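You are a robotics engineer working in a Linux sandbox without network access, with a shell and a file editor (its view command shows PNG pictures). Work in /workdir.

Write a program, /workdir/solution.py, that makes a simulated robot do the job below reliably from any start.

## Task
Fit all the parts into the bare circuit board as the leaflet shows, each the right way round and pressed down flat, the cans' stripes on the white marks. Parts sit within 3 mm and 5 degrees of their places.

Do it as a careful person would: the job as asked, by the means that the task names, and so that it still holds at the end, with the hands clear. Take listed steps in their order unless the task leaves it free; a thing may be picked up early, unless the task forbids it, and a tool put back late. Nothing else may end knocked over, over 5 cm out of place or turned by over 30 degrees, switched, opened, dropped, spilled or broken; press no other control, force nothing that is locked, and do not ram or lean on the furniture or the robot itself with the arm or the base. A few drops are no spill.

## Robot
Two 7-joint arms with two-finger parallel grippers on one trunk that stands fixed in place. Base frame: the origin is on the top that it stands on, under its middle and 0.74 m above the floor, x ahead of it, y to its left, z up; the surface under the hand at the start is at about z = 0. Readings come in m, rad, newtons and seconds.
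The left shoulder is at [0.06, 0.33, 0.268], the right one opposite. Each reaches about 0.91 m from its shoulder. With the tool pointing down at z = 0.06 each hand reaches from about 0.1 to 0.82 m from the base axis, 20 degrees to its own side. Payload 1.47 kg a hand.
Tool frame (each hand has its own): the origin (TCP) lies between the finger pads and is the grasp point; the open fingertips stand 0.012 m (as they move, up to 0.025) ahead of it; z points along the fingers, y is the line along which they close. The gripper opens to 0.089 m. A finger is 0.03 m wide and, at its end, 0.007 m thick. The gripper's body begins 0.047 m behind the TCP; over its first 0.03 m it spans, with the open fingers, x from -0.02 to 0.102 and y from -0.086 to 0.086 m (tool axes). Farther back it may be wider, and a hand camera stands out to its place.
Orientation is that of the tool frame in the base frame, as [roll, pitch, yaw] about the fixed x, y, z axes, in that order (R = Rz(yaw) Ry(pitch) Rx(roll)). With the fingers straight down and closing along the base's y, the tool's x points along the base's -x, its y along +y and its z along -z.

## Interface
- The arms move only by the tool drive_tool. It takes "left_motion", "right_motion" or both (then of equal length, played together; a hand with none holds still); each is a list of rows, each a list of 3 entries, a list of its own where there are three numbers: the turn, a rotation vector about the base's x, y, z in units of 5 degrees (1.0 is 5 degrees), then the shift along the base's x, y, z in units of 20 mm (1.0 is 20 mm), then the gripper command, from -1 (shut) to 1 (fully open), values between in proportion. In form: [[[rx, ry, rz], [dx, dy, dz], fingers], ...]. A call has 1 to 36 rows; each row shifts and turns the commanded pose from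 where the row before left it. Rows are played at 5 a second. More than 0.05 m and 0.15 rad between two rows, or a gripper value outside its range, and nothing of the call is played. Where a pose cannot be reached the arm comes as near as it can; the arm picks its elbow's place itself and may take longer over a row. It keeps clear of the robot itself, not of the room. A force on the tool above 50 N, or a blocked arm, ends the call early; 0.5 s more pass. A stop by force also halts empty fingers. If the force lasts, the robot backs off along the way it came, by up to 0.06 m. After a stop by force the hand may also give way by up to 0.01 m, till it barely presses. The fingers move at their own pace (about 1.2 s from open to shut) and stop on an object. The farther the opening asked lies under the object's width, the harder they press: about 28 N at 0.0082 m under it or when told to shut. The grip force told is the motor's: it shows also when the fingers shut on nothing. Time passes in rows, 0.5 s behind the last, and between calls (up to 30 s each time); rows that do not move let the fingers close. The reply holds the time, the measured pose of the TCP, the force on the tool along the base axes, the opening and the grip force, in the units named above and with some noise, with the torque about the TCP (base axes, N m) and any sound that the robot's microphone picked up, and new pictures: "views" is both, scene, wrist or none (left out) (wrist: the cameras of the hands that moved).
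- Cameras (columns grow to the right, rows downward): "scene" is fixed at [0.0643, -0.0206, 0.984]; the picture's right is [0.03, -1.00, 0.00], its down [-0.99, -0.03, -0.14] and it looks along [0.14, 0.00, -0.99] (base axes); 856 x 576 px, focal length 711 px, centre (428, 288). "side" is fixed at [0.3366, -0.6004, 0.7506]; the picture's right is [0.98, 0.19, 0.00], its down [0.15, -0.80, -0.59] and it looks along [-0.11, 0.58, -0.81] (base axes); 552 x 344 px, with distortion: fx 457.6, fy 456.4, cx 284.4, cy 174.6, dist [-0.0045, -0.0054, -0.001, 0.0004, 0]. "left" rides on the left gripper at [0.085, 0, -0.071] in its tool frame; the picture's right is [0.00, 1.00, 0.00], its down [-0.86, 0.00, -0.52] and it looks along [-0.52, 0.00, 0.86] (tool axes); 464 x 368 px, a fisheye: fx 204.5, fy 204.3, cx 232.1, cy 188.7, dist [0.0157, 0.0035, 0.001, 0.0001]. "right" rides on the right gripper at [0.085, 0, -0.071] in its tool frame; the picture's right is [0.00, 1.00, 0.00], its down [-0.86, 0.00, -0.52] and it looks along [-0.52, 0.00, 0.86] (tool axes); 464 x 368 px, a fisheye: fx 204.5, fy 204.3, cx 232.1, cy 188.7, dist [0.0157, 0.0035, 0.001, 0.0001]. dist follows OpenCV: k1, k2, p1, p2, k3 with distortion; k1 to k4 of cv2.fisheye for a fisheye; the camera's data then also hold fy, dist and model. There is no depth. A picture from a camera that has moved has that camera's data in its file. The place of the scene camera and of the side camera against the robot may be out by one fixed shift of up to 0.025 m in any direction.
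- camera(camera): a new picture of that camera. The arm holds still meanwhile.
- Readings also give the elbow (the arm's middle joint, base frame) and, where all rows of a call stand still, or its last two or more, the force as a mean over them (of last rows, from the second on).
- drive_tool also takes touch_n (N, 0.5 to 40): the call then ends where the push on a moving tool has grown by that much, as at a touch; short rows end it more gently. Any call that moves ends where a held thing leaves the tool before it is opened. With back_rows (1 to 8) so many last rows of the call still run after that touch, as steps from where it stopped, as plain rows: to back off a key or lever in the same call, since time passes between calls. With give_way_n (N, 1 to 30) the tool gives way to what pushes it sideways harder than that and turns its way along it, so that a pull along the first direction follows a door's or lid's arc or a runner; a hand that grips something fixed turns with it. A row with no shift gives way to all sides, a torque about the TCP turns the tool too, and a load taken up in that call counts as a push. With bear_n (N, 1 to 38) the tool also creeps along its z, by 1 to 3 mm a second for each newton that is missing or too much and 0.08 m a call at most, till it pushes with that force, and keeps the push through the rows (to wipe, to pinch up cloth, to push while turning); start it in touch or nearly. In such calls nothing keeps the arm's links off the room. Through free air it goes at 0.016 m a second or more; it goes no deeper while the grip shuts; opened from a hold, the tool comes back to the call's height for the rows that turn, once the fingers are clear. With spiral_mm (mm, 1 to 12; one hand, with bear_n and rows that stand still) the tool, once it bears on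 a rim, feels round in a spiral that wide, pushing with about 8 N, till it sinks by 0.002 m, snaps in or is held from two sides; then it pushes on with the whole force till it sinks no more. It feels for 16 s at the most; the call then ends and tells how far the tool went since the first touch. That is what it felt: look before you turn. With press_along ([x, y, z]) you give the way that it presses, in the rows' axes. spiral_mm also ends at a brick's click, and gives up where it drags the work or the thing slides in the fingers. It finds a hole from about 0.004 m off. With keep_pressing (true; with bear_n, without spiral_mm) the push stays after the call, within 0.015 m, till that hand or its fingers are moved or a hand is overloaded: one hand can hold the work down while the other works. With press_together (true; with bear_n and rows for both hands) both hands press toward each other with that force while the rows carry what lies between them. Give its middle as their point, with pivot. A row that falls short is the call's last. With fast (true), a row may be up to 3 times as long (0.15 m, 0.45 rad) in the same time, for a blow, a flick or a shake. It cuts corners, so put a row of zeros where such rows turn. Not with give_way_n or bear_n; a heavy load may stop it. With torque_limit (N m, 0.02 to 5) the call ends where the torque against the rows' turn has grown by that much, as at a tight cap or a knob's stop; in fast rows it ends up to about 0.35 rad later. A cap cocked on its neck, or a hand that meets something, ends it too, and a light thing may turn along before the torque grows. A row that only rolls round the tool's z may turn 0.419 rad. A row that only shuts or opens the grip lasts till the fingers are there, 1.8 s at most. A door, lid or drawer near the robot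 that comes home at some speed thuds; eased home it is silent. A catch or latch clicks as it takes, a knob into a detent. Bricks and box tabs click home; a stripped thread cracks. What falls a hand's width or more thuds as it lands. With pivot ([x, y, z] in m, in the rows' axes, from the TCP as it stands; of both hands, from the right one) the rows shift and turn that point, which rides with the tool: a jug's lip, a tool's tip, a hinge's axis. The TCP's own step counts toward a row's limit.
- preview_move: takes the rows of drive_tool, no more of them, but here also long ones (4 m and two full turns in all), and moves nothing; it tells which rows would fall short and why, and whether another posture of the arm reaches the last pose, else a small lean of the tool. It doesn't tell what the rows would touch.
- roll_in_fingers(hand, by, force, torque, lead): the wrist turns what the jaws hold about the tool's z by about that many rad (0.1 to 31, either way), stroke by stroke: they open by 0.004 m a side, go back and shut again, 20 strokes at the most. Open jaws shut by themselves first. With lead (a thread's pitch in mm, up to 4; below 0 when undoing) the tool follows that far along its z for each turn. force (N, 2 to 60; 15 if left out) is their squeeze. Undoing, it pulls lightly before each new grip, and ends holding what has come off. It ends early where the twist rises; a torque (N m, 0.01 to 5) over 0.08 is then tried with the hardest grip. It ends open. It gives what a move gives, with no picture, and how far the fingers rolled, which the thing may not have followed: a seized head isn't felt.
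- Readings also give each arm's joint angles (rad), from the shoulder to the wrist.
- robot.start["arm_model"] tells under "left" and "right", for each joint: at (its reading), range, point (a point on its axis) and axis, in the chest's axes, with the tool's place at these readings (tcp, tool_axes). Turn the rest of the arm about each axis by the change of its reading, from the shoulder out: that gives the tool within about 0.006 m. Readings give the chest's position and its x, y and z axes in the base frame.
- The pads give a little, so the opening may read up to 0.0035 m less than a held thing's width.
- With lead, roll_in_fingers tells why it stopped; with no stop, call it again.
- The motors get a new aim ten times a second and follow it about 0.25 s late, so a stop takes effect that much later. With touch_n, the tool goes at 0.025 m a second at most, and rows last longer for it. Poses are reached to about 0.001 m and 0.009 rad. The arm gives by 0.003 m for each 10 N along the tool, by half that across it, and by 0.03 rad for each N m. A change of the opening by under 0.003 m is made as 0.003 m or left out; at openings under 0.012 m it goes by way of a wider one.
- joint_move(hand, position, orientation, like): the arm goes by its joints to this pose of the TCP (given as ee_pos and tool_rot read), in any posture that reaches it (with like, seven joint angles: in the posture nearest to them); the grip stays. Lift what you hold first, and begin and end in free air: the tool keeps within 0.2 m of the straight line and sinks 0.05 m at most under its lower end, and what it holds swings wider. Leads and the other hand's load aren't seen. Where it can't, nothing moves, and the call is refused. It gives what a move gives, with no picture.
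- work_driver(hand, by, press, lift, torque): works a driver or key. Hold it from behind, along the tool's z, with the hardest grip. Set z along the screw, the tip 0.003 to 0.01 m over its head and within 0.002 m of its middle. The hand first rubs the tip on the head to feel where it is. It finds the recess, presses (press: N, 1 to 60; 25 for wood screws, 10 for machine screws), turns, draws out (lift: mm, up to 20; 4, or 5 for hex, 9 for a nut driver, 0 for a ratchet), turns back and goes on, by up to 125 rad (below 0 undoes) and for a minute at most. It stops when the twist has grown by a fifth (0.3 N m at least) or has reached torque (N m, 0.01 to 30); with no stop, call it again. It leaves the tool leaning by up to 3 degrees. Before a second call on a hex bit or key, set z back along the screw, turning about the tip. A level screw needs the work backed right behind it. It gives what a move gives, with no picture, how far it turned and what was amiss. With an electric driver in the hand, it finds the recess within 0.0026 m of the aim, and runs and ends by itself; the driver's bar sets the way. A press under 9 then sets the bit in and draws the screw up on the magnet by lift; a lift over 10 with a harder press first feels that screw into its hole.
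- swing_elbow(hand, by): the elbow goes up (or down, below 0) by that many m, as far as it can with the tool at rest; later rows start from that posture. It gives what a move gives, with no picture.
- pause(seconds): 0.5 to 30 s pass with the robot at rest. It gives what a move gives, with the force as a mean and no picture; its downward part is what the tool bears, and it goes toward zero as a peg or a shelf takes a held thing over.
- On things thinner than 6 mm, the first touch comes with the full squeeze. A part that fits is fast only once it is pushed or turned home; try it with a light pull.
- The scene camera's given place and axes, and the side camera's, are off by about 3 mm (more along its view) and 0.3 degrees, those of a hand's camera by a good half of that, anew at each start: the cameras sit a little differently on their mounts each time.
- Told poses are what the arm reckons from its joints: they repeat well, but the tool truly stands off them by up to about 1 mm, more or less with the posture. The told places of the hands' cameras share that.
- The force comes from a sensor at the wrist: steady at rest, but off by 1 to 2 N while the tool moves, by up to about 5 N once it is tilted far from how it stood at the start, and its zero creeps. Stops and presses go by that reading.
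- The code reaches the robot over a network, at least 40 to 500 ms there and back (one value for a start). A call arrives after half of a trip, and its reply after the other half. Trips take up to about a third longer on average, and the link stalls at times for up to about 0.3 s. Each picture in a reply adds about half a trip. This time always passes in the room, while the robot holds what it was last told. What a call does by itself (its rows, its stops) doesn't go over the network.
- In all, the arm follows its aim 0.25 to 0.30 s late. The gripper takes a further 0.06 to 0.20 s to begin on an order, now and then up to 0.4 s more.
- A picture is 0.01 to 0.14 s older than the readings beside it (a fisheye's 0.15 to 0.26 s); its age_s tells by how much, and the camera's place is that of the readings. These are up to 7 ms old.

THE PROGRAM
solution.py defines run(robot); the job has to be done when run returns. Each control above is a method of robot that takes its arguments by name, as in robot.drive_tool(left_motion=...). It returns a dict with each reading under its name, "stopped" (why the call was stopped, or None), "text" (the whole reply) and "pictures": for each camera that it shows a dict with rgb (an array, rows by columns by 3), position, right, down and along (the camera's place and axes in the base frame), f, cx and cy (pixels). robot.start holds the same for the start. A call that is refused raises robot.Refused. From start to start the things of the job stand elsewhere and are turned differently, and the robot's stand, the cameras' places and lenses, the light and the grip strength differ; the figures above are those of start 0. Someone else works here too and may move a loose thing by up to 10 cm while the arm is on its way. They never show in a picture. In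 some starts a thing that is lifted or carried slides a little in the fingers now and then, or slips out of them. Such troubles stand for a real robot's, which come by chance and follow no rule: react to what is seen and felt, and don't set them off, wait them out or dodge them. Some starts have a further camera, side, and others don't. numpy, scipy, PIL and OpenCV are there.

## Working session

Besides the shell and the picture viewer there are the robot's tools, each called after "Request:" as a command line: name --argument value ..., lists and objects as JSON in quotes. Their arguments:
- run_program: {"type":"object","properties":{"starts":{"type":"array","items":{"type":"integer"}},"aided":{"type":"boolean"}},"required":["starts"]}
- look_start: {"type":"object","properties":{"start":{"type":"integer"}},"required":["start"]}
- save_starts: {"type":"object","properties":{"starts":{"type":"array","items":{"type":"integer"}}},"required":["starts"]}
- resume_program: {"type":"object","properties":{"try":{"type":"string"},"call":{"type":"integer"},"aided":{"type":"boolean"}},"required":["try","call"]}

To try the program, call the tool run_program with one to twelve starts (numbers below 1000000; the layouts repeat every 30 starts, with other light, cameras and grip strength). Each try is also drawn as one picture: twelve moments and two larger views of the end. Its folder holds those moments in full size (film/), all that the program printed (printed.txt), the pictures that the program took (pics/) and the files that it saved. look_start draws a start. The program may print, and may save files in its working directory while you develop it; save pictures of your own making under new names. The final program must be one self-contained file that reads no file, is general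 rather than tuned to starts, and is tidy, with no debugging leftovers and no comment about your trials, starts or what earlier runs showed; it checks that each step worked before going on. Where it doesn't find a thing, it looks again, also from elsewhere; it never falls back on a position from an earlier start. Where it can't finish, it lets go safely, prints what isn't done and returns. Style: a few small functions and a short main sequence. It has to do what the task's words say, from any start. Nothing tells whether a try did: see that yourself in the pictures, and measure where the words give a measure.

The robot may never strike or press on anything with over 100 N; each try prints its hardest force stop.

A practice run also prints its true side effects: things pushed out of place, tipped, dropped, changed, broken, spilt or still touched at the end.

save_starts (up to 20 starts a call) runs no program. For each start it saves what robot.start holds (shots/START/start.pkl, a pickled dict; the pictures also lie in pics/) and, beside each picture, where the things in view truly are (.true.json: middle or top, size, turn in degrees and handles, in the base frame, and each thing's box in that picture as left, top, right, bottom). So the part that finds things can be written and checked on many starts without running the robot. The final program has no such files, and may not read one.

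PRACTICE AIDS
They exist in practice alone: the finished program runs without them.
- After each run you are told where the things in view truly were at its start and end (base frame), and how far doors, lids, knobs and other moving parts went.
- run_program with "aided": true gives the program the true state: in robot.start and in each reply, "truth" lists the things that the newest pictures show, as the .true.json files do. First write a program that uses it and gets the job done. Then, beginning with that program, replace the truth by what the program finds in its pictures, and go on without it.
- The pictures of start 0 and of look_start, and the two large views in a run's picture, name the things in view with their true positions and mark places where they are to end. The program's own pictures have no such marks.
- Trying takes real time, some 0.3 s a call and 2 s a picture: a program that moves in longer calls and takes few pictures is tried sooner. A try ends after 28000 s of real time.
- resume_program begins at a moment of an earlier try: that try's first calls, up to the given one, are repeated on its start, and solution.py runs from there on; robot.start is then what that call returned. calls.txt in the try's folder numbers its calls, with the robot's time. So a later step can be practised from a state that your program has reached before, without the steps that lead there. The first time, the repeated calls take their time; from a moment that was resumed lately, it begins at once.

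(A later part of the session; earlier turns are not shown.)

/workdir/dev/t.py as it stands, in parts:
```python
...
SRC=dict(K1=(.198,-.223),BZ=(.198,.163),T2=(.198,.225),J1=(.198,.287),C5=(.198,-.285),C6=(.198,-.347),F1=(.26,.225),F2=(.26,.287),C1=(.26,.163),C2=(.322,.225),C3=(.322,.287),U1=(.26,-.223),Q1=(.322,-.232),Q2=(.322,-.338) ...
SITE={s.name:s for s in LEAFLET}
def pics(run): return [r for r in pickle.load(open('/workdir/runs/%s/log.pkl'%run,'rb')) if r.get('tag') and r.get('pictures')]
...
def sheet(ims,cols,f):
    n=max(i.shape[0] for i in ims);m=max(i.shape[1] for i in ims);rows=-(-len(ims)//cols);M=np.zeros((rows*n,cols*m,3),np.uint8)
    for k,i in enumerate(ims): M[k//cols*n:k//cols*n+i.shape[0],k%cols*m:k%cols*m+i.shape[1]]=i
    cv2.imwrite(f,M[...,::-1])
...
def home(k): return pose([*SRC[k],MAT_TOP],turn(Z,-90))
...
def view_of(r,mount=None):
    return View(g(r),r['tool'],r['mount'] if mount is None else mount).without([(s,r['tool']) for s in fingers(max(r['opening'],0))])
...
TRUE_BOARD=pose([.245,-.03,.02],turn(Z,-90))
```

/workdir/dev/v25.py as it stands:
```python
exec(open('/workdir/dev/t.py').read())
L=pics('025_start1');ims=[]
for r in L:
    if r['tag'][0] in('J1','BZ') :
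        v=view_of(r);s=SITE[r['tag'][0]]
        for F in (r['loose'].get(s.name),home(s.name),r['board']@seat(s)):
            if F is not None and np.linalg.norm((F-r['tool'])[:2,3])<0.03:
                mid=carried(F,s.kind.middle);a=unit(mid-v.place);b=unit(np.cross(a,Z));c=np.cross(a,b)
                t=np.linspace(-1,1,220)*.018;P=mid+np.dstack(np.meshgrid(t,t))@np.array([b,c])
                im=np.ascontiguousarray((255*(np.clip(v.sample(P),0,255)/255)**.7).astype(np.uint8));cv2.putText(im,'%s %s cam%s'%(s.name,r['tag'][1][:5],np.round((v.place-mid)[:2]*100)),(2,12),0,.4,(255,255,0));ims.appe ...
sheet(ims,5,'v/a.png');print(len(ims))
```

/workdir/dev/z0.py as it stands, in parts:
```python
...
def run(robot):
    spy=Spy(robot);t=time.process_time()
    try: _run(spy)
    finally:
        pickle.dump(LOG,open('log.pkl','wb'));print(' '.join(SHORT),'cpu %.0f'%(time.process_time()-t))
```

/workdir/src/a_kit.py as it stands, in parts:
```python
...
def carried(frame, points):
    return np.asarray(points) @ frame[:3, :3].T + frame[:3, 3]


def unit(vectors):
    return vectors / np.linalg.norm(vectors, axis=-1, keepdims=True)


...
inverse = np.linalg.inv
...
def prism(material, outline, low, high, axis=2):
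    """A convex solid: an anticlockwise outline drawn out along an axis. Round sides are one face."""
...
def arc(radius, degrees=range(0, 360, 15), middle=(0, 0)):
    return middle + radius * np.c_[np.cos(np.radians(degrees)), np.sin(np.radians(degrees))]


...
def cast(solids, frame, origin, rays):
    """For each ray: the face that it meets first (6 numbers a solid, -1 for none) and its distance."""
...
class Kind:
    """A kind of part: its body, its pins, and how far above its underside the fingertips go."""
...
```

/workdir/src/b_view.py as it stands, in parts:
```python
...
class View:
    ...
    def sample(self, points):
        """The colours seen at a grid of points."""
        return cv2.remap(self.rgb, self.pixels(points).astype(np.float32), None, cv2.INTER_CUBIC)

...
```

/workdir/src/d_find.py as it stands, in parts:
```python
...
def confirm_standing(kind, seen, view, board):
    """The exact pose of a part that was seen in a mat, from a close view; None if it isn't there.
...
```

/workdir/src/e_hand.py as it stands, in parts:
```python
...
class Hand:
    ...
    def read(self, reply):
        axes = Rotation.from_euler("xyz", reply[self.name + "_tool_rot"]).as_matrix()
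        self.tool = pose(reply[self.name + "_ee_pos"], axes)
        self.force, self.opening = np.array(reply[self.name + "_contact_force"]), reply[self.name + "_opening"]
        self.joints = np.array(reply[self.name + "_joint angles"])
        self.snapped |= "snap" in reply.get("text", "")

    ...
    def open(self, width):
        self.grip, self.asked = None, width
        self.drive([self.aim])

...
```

Request:
run_program --starts '[3]' --aided true

```text
start 3: the program crashed; ended at 399 s after 295 calls; force stops 0; side effects: none; picture: runs/026_start3/film.png
truly, at the start (base frame, m): round buzzer middle [0.198, 0.163, 0.016], turned -90.0 degrees; blue relay middle [0.198, -0.223, 0.019], turned -90.0 degrees; green terminal connector middle [0.198, 0.287, 0.02], turned -90.0 degrees; small transformer middle [0.198, 0.225, 0.02], turned -90.0 degrees; red film capacitor middle [0.198, -0.285, 0.021], turned -90.0 degrees; red film capacitor middle [0.198, -0.347, 0.021], turned -90.0 degrees; orange blade fuse middle [0.26, 0.287, 0.017], turned -90.0 degrees; orange blade fuse middle [0.26, 0.225, 0.017], turned -90.0 degrees; black can capacitor middle [0.322, 0.287, 0.024], turned -90.0 degrees; black can capacitor middle [0.322, 0.225, 0.024], turned -90.0 degrees; black can capacitor middle [0.26, 0.163, 0.024], turned -90.0 degrees; green control card middle [0.259, -0.223, 0.025], turned -90.0 degrees; heat sink middle [0.323, -0.232, 0.03], turned -90.0 degrees; heat sink middle [0.323, -0.338, 0.03], turned -90.0 degrees; copper ring inductor middle [0.26, -0.291, 0.03], turned -90.0 degrees; brown can capacitor middle [0.26, -0.347, 0.031], turned -90.0 degrees
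truly, at the end (base frame, m): round buzzer middle [0.217, -0.004, 0.023], turned -90.0 degrees; blue relay middle [0.207, -0.112, 0.025], turned -90.0 degrees; green terminal connector middle [0.207, 0.055, 0.032], turned -90.0 degrees; small transformer middle [0.198, 0.225, 0.02], turned -90.0 degrees; red film capacitor middle [0.226, -0.076, 0.027], turned -90.0 degrees; red film capacitor middle [0.214, -0.221, 0.02], turned -97.0 degrees; orange blade fuse middle [0.26, 0.287, 0.017], turned -90.0 degrees; orange blade fuse middle [0.26, 0.225, 0.017], turned -90.0 degrees; black can capacitor middle [0.322, 0.225, 0.024], turned -90.0 degrees; black can capacitor middle [0.26, 0.163, 0.024], turned -90.0 degrees; green control card middle [0.259, -0.223, 0.025], turned -90.0 degrees; heat sink middle [0.323, -0.232, 0.03], turned -90.0 degrees; heat sink middle [0.323, -0.338, 0.03], turned -90.0 degrees; copper ring inductor middle [0.26, -0.291, 0.03], turned -90.0 degrees; brown can capacitor middle [0.26, -0.347, 0.031], turned -90.0 degrees; large transformer middle [0.322, 0.16, 0.032], turned -90.0 degrees
 cpu 20
Traceback (most recent call last):
  File "solution.py", line 1113, in run
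    try: _run(spy)
         ~~~~^^^^^
  File "solution.py", line 1147, in _run
    for name in 'K1 BZ J1 C5 C6 F1 F2 C1 U1 Q1 L1'.split(): one(b,name)
                                                            ~~~^^^^^^^^
  File "solution.py", line 1133, in one
    goal=pose([.0025,0,0])@G;un=approach(hand,goal);wiggle(hand,un,'off '+upto(hand,goal,un,15));hand.move(pose(.012*Z)@G)
                                ~~~~~~~~^^^^^^^^^^^
  File "solution.py", line 951, in approach
    hand.travel(pose(0.03 * Z) @ goal)
    ~~~~~~~~~~~^^^^^^^^^^^^^^^^^^^^^^^
  File "solution.py", line 681, in travel
    self.move(*self.route(self.aim, goal))
    ~~~~~~~~~^^^^^^^^^^^^^^^^^^^^^^^^^^^^^
  File "solution.py", line 662, in move
    self.drive(goals, pace, **options)
    ~~~~~~~~~~^^^^^^^^^^^^^^^^^^^^^^^^
  File "solution.py", line 657, in drive
    raise Trouble("the part slipped out of the fingers")
<run_path>.Trouble: the part slipped out of the fingers
```

```bash
cd /workdir; grep -vE "choose|confirm" runs/026_start3/trace.txt | cut -c1-260; sed -i 's/025_start1/026_start3/' dev/v25.py; python3 dev/v25.py
```

```text
[  29] cal right [244.8 -30.6  20.4][ 0.1  0.1 -0. ] [ 83.3   0.6 -68.8]
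[  82] cal left [245.6 -29.9  20.7][0.  0.3 0.1] [ 84.3  -1.1 -73.3]
[ 104] ===== K1 69
[ 133] closed 15.4 15.1 [-0.2  0.1  0.1][ 0.1 -0.1  0. ] [0.  0.2 0.2]
[ 150] WIGGLE off [ 0.2 -0.8  5.5][-0.   0.   0.2] 18 0.0/0/z0.0/3 2.6/1/z-0.2/3 2.3/7/z-0.7/5 2.4/4/z-0.7/4
[ 161] WIGGLE on [ 0.3 -0.2  4.6][0.1 0.1 0. ] 8 0.0/0/z0.0/3 0.2/-3/z0.0/3 -0.1/3/z0.0/4 0.0/-0/z0.0/3
[ 169] WIGGLE on [ 0.2 -0.4  2.9][0.1 0.2 0.2] 15 0.0/1/z0.0/6 0.1/-3/z0.0/3 -0.2/3/z0.0/5 -0.1/0/z0.0/3
[ 174] press seated [-0.4  0.  -0.7][-0.3 -0.4  0. ] path (0.2 -0.4)2.9/10 (0.3 -0.4)2.9/14 (-0.0 0.2)2.3/17 (-0.2 0.0)1.8/21 (-0.4 -0.1)-0.6/20
[ 178] ===== BZ 124
[ 198] closed 12.0 12.1 [0.3 0.2 0.5][0.  0.1 0.1] [0.3 0.  0. ]
[ 215] WIGGLE off [0.5 0.8 5.8][-0.1  0.   0.1] 17 0.1/-2/z0.0/5 2.6/-2/z-0.2/5 -1.4/1/z-0.1/4 -0.9/-2/z-0.1/5
[ 227] WIGGLE on [0.2 0.4 2.8][-0.1 -0.1  0.1] 8 -0.0/-2/z0.0/6 0.2/-5/z0.0/6 -0.3/2/z0.0/2 -0.1/-1/z0.0/3
[ 233] WIGGLE on [0.3 0.6 1. ][-0.1  0.1  0.1] 7 0.0/-1/z-0.2/4 0.2/-5/z-0.2/6 -0.2/3/z-0.3/2 -0.1/-1/z-0.3/3
[ 236] ===== J1 173
[ 257] closed 16.0 16.0 [0.7 0.5 0.2][ 0.  -0.3  0.2] [ 0.3 -0.2 -0.2]
[ 276] WIGGLE off [-1.1  0.6  0.8][-0.   0.4  0.3] 7 0.0/1/z-0.3/3 0.3/-3/z-0.4/2 -0.1/5/z-0.4/6 0.1/1/z-0.4/4
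[ 276] heard: pop
[ 281] WIGGLE on [0.3 0.9 9.9][ 0.1 -0.1  0.2] 0 0.0/-0/z-1.1/0 2.5/-0/z-1.3/0 -2.1/0/z-1.3/0 0.1/0/z-1.2/0
[ 285] WIGGLE on [1.1 0.5 7.1][ 0.1 -0.2  0.2] 1 -0.4/0/z-0.9/2 2.6/0/z-1.4/0 -2.5/0/z-1.0/0 -0.5/-0/z-0.8/1
[ 298] ===== C5 216
[ 323] closed 24.8 26.0 [-0.7 -0.4  0.5][ 0.   0.1 -0.1] [-0.4 -0.1  0.5]
[ 341] WIGGLE off [ 0.6 -1.4  5.4][-0.2  0.2 -0.1] 15 0.1/-1/z0.0/3 2.6/-1/z-0.1/3 -1.2/1/z-0.2/3 -0.6/-1/z0.1/4
[ 351] WIGGLE on [-0.1 -0.2  5.4][-0.2  0.3 -0.1] 9 -0.1/-1/z-0.1/4 1.3/-3/z0.1/4 -0.9/1/z0.1/2 -1.1/-2/z0.1/5
[ 358] WIGGLE on [0.  0.8 5.4][-0.2  0.4 -0.2] 16 -0.1/0/z0.0/3 0.3/-4/z0.1/6 -1.2/2/z0.1/3 -1.2/-2/z0.0/5
[ 362] press missed [-0.1  2.1  5.4][-0.3  0.2 -0.1] path (-0.1 1.8)5.5/10 (-0.1 1.8)5.4/16 (-0.1 1.8)5.4/19 (-0.1 1.8)5.4/20
[ 378] press seated [ 1.1 -0.3 -0.6][-0.  -0.3  0.1] path (-0.3 -0.2)9.5/-0 (-0.3 -0.4)7.7/-0 (1.7 0.0)6.2/1 (1.6 0.0)5.3/4 (1.5 -0.5)4.3/8 (1.7 -0.5)4.3/11 (1.9 -0.1)3.5/15 (1.9 -0.1)3.4/18 (1.6 -0.3)2.3/21 (1.5 -0.4)1.9/24 (1.2 -0.3)-0.6/24
[ 382] ===== C6 285
[ 395] closed 24.8 26.0 [ 0.  -0.  -0.4][0.  0.  0.1] [-0.4  0.4  0.5]
[ 399] STOPPED 295 stopped in row 10 (left hand): the held thing left the tool; the commanded pose is now the measured one
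[ 399] TROUBLE the part slipped out of the fingers ['_run', 'one', 'approach', 'travel', 'move', 'drive']
3
```

View /workdir/v/a.png

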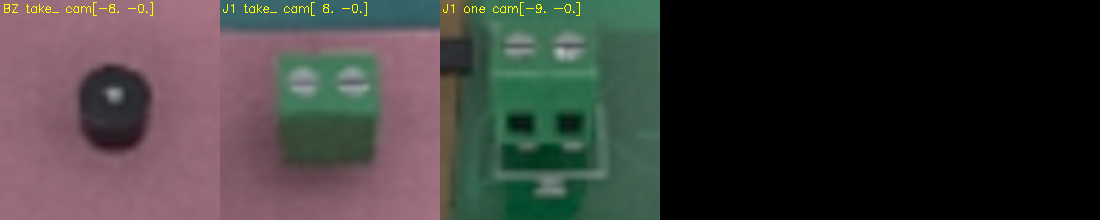

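```bash
cd /workdir
cat > dev/v26.py <<'EOF'
exec(open('/workdir/dev/t.py').read())
ims=[]
def crop(kind,F,v,n=230,edges=True):
    mid=carried(F,kind.middle);a=unit(mid-v.place);b=unit(np.cross(a,Z));c=np.cross(a,b)
    t=np.linspace(-1,1,n)*(kind.radius+.003);P=mid+np.dstack(np.meshgrid(t,t))@np.array([b,c])
    im=np.ascontiguousarray((255*(np.clip(v.sample(P),0,255)/255)**.7).astype(np.uint8))
    if edges:
        f=cast(kind.whole,F,v.place,unit(P-v.place))[0].reshape(n,n);e=np.zeros((n,n),bool);e[1:]|=f[1:]!=f[:-1];e[:,1:]|=f[:,1:]!=f[:,:-1]
        im[e]=(0.6*im[e]+0.4*np.array((0,255,255))).astype(np.uint8)
    return im
if __name__=='__main__':
  for run in('020_start1','020_start2','025_start1','026_start3'):
    for r in pics(run):
        if r['tag'][1]=='take_standing':
            s=SITE[r['tag'][0]];v=view_of(r);T=min([home(k) for k in SRC if SITE[k].kind is s.kind],key=lambda F:np.linalg.norm((F-r['tool'])[:2,3]))
            T=r['board']@inverse(TRUE_BOARD)@T
            F=confirm_standing(s.kind,T,v,r['board']);d=unit((v.place-T[:3,3])*[1,1,0])
            print(run[:3],s.name,r['arm'][0],'%.1f %.1f'%((F-T)[:3,3]@d*1000,(F-T)[:3,3]@np.cross(Z,d)*1000),end=' | ')
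            if s.name=='C5': ims+=[crop(s.kind,T,v,edges=False),crop(s.kind,T,v)]
    print()
  sheet(ims,4,'v/a.png')
EOF
python3 dev/v26.py
```

```text
020 K1 l -0.0 -0.4 | 020 BZ r -0.2 0.2 | 020 T2 r 0.0 0.1 | 020 J1 r 0.3 -0.0 | 020 C5 l -0.7 0.1 | 020 C6 l -0.2 -0.2 | 020 F1 r 0.1 -0.2 | 020 F2 r -0.3 0.0 | 020 C1 r -0.4 0.1 | 020 C2 r -0.6 0.1 | 020 C3 l -0.7 0.7 | 020 U1 l -0.1 0.2 | 020 Q1 r 0.0 0.5 | 020 Q2 r -0.5 -0.3 | 020 C4 l 1.9 0.1 | 020 L1 l -0.5 -0.2 | 020 T1 l 0.0 0.6 | 
020 K1 l 0.1 0.1 | 020 BZ r 0.5 0.5 | 020 T2 r -1.1 0.3 | 020 J1 r -1.0 0.1 | 020 C5 l 0.2 0.2 | 020 C6 l -0.2 0.1 | 020 F1 r 0.3 0.3 | 020 F2 r -1.8 0.2 | 020 C1 r 0.3 0.3 | 020 C2 r 0.6 0.1 | 020 C3 l -0.3 -0.0 | 020 U1 l 0.1 -0.0 | 020 Q1 r 1.3 1.1 | 020 Q2 r 0.3 -0.7 | 020 C4 l 0.7 -0.1 | 020 L1 l 0.5 -0.3 | 020 L1 l 0.4 -0.8 | 020 T1 l -0.4 0.3 | 
025 K1 l 0.8 -0.3 | 025 BZ r 0.0 0.1 | 025 J1 r 0.0 0.2 | 025 C5 l -0.1 -0.2 | 025 C6 l -0.4 -0.4 | 025 F1 r -0.2 0.0 | 025 F2 r -0.3 0.1 | 025 C1 r -0.3 0.1 | 025 C3 l -1.0 0.9 | 025 U1 l 0.5 0.2 | 025 C4 l 1.3 0.2 | 025 L1 l 0.1 -0.8 | 
026 K1 l 0.3 0.2 | 026 BZ r -0.0 0.2 | 026 J1 r 0.5 0.2 | 026 C5 l 0.3 0.1 | 026 C6 l 0.3 0.2 | 
```

View /workdir/v/a.png

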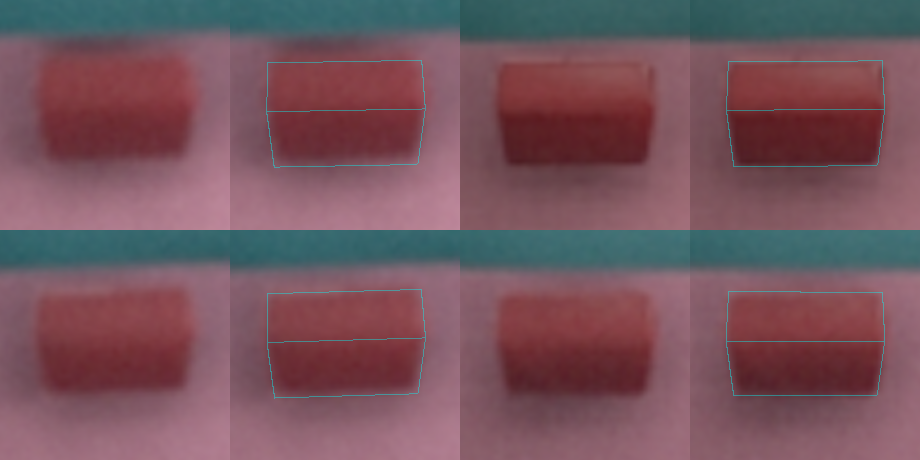

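```bash
cd /workdir && cat > dev/v27.py <<'EOF'
__name__='x';exec(open('/workdir/dev/v26.py').read())
for run,names in(('020_start1',['C4','C3']),('020_start2',['F2','T2','J1','Q1'])):
    for r in pics(run):
        if r['tag'][1]=='take_standing' and r['tag'][0] in names:
            s=SITE[r['tag'][0]];v=view_of(r);T=min([home(k) for k in SRC if SITE[k].kind is s.kind],key=lambda F:np.linalg.norm((F-r['tool'])[:2,3]))
            T=r['board']@inverse(TRUE_BOARD)@T
            ims+=[crop(s.kind,T,v,edges=False),crop(s.kind,T,v)]
sheet(ims,4,'v/a.png')
EOF
python3 dev/v27.py
```

```text
(no output)
```

View /workdir/v/a.png

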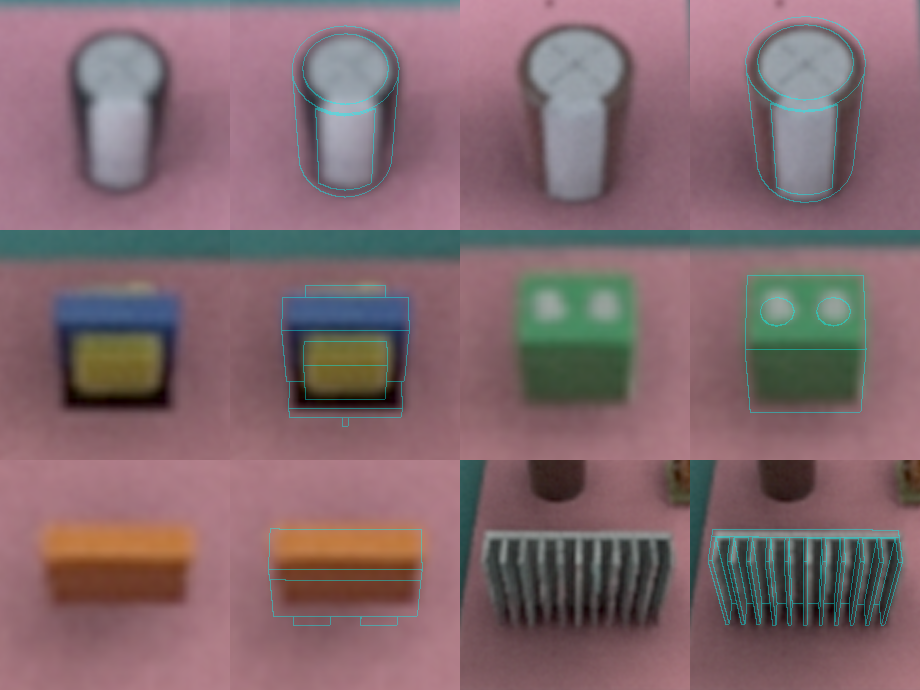

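```bash
cd /workdir && cat > dev/v28.py <<'EOF'
exec(open('/workdir/dev/t.py').read())
R=[r for run in('018_start1','018_start2','020_start1','020_start2','020_start7','025_start1') for r in pics(run) if r['tag'][1]=='take_standing' and r['tag'][0] in('C1','C2','C3','C4') and run[:3]!='018']
for rim,disc,shrink in((0,.1,0),(.03,.03,0),(.03,.03,.3),(.05,.03,.3),(.02,.02,.3)):
    out={}
    for nm,rad,h in(('black',8,26),('brown',12.5,40)):
        body=[prism(nm,arc(rad-shrink),0,h*(1-rim)),prism('metal',arc(.8*rad),h-3,h+.1 if disc==.1 else h*(1-disc)+.1),prism('metal',arc(rad-shrink+.2,range(-122,-57,16)),.11*h,h*(1-rim)-.3)]
        K=Kind(nm,body,[(0,5)],10);e=[]
        for r in R:
            s=SITE[r['tag'][0]]
            if not s.kind.name.startswith(nm): continue
            v=view_of(r);T=min([home(k) for k in SRC if SITE[k].kind is s.kind],key=lambda F:np.linalg.norm((F-r['tool'])[:2,3]));T=r['board']@inverse(TRUE_BOARD)@T
            F=confirm_standing(K,T,v,r['board']);d=unit((v.place-T[:3,3])*[1,1,0]);e.append((F-T)[:3,3]@d*1000)
        out[nm]=np.round(e,1)
    print(rim,disc,shrink,out)
EOF
python3 dev/v28.py
```

```text
0 0.1 0 {'black': array([-0.4, -0.6, -0.7,  0.3,  0.6, -0.3, -0.8, -0.8, -0.9, -0.3, -1. ]), 'brown': array([  1.9,   0.7,  -0.9, -23.6,   1.3])}
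0.03 0.03 0 {'black': array([-0.8, -0.9, -0.9, -0.2,  0.2, -0.6, -1. , -1.1, -1. , -0.7, -1.3]), 'brown': array([  1.1,  -0.2,  -1.5, -22.5,   0.5])}
0.03 0.03 0.3 {'black': array([-0.8, -0.9, -1.2, -0. ,  0.3, -0.7, -1. , -1.1, -1.1, -0.7, -1.5]), 'brown': array([  0.8,  -0.6,  -1.6, -22.5,   0.4])}
0.05 0.03 0.3 {'black': array([-0.9, -0.9, -1.6, -0.2,  0. , -0.8, -0.9, -1.1, -1.4, -0.9, -2. ]), 'brown': array([ -0.2,  -1.2,  -1.9, -22.5,  -0.1])}
0.02 0.02 0.3 {'black': array([-0.6, -0.7, -1.1,  0. ,  0.4, -0.5, -0.8, -1. , -1. , -0.5, -1.4]), 'brown': array([  1.1,  -0.1,  -1.4, -22.1,   0.8])}
```

View /workdir/start0/pics/000_scene.png

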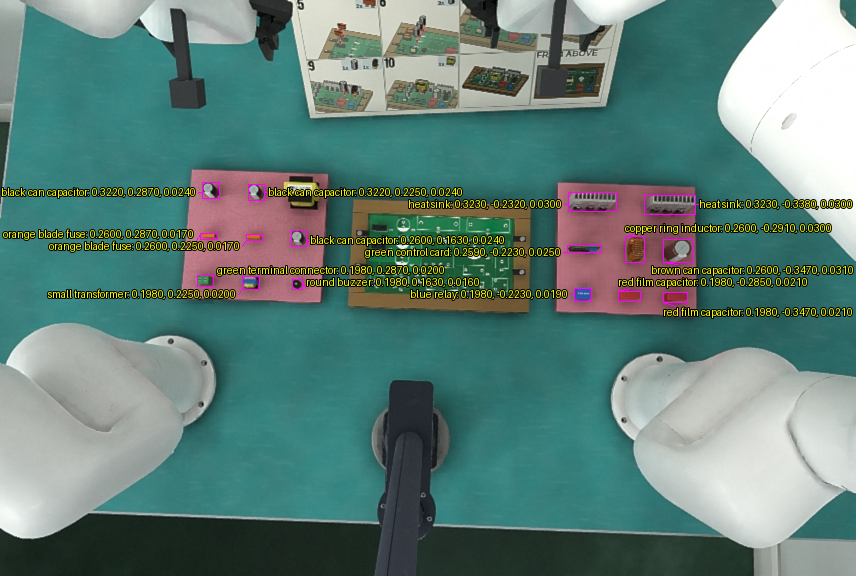

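```bash
cd /workdir && sed -n 1,40p dev/e12.py | cut -c1-220 | grep -n -i -E "45|H=|joint" ; tail -5 runs/026_start3/calls.txt | cut -c1-250
```

```text
3:    def P(*a): print(*a,file=out,flush=True)
4:    np.set_printoptions(precision=3,suppress=True,linewidth=200)
7:    for A in (L,R): A.show=lambda t,A=A:P(A.name,t,A.pos,A.r[A.name+'_joint angles'],A.r['stopped'],txt(A.r))
10:        A.goto([0.33,A.side*0.25,0.30],down());A.goto([0.33,A.side*0.55,0.30],down(A.side*45))
18:        H=np.array([0.28,0,0.20])
20:        spin(L,270);RA=rx(-45)*down(270);zA=RA.apply(Z);L.g=gcmd(0.016)
24:            spin(R,y);RB=rx(45)*down(y);zB=RB.apply(Z)
291 391.3 s drive_tool
292 393.8 s drive_tool
293 395.2 s drive_tool
294 396.5 s drive_tool
295 398.9 s drive_tool
```

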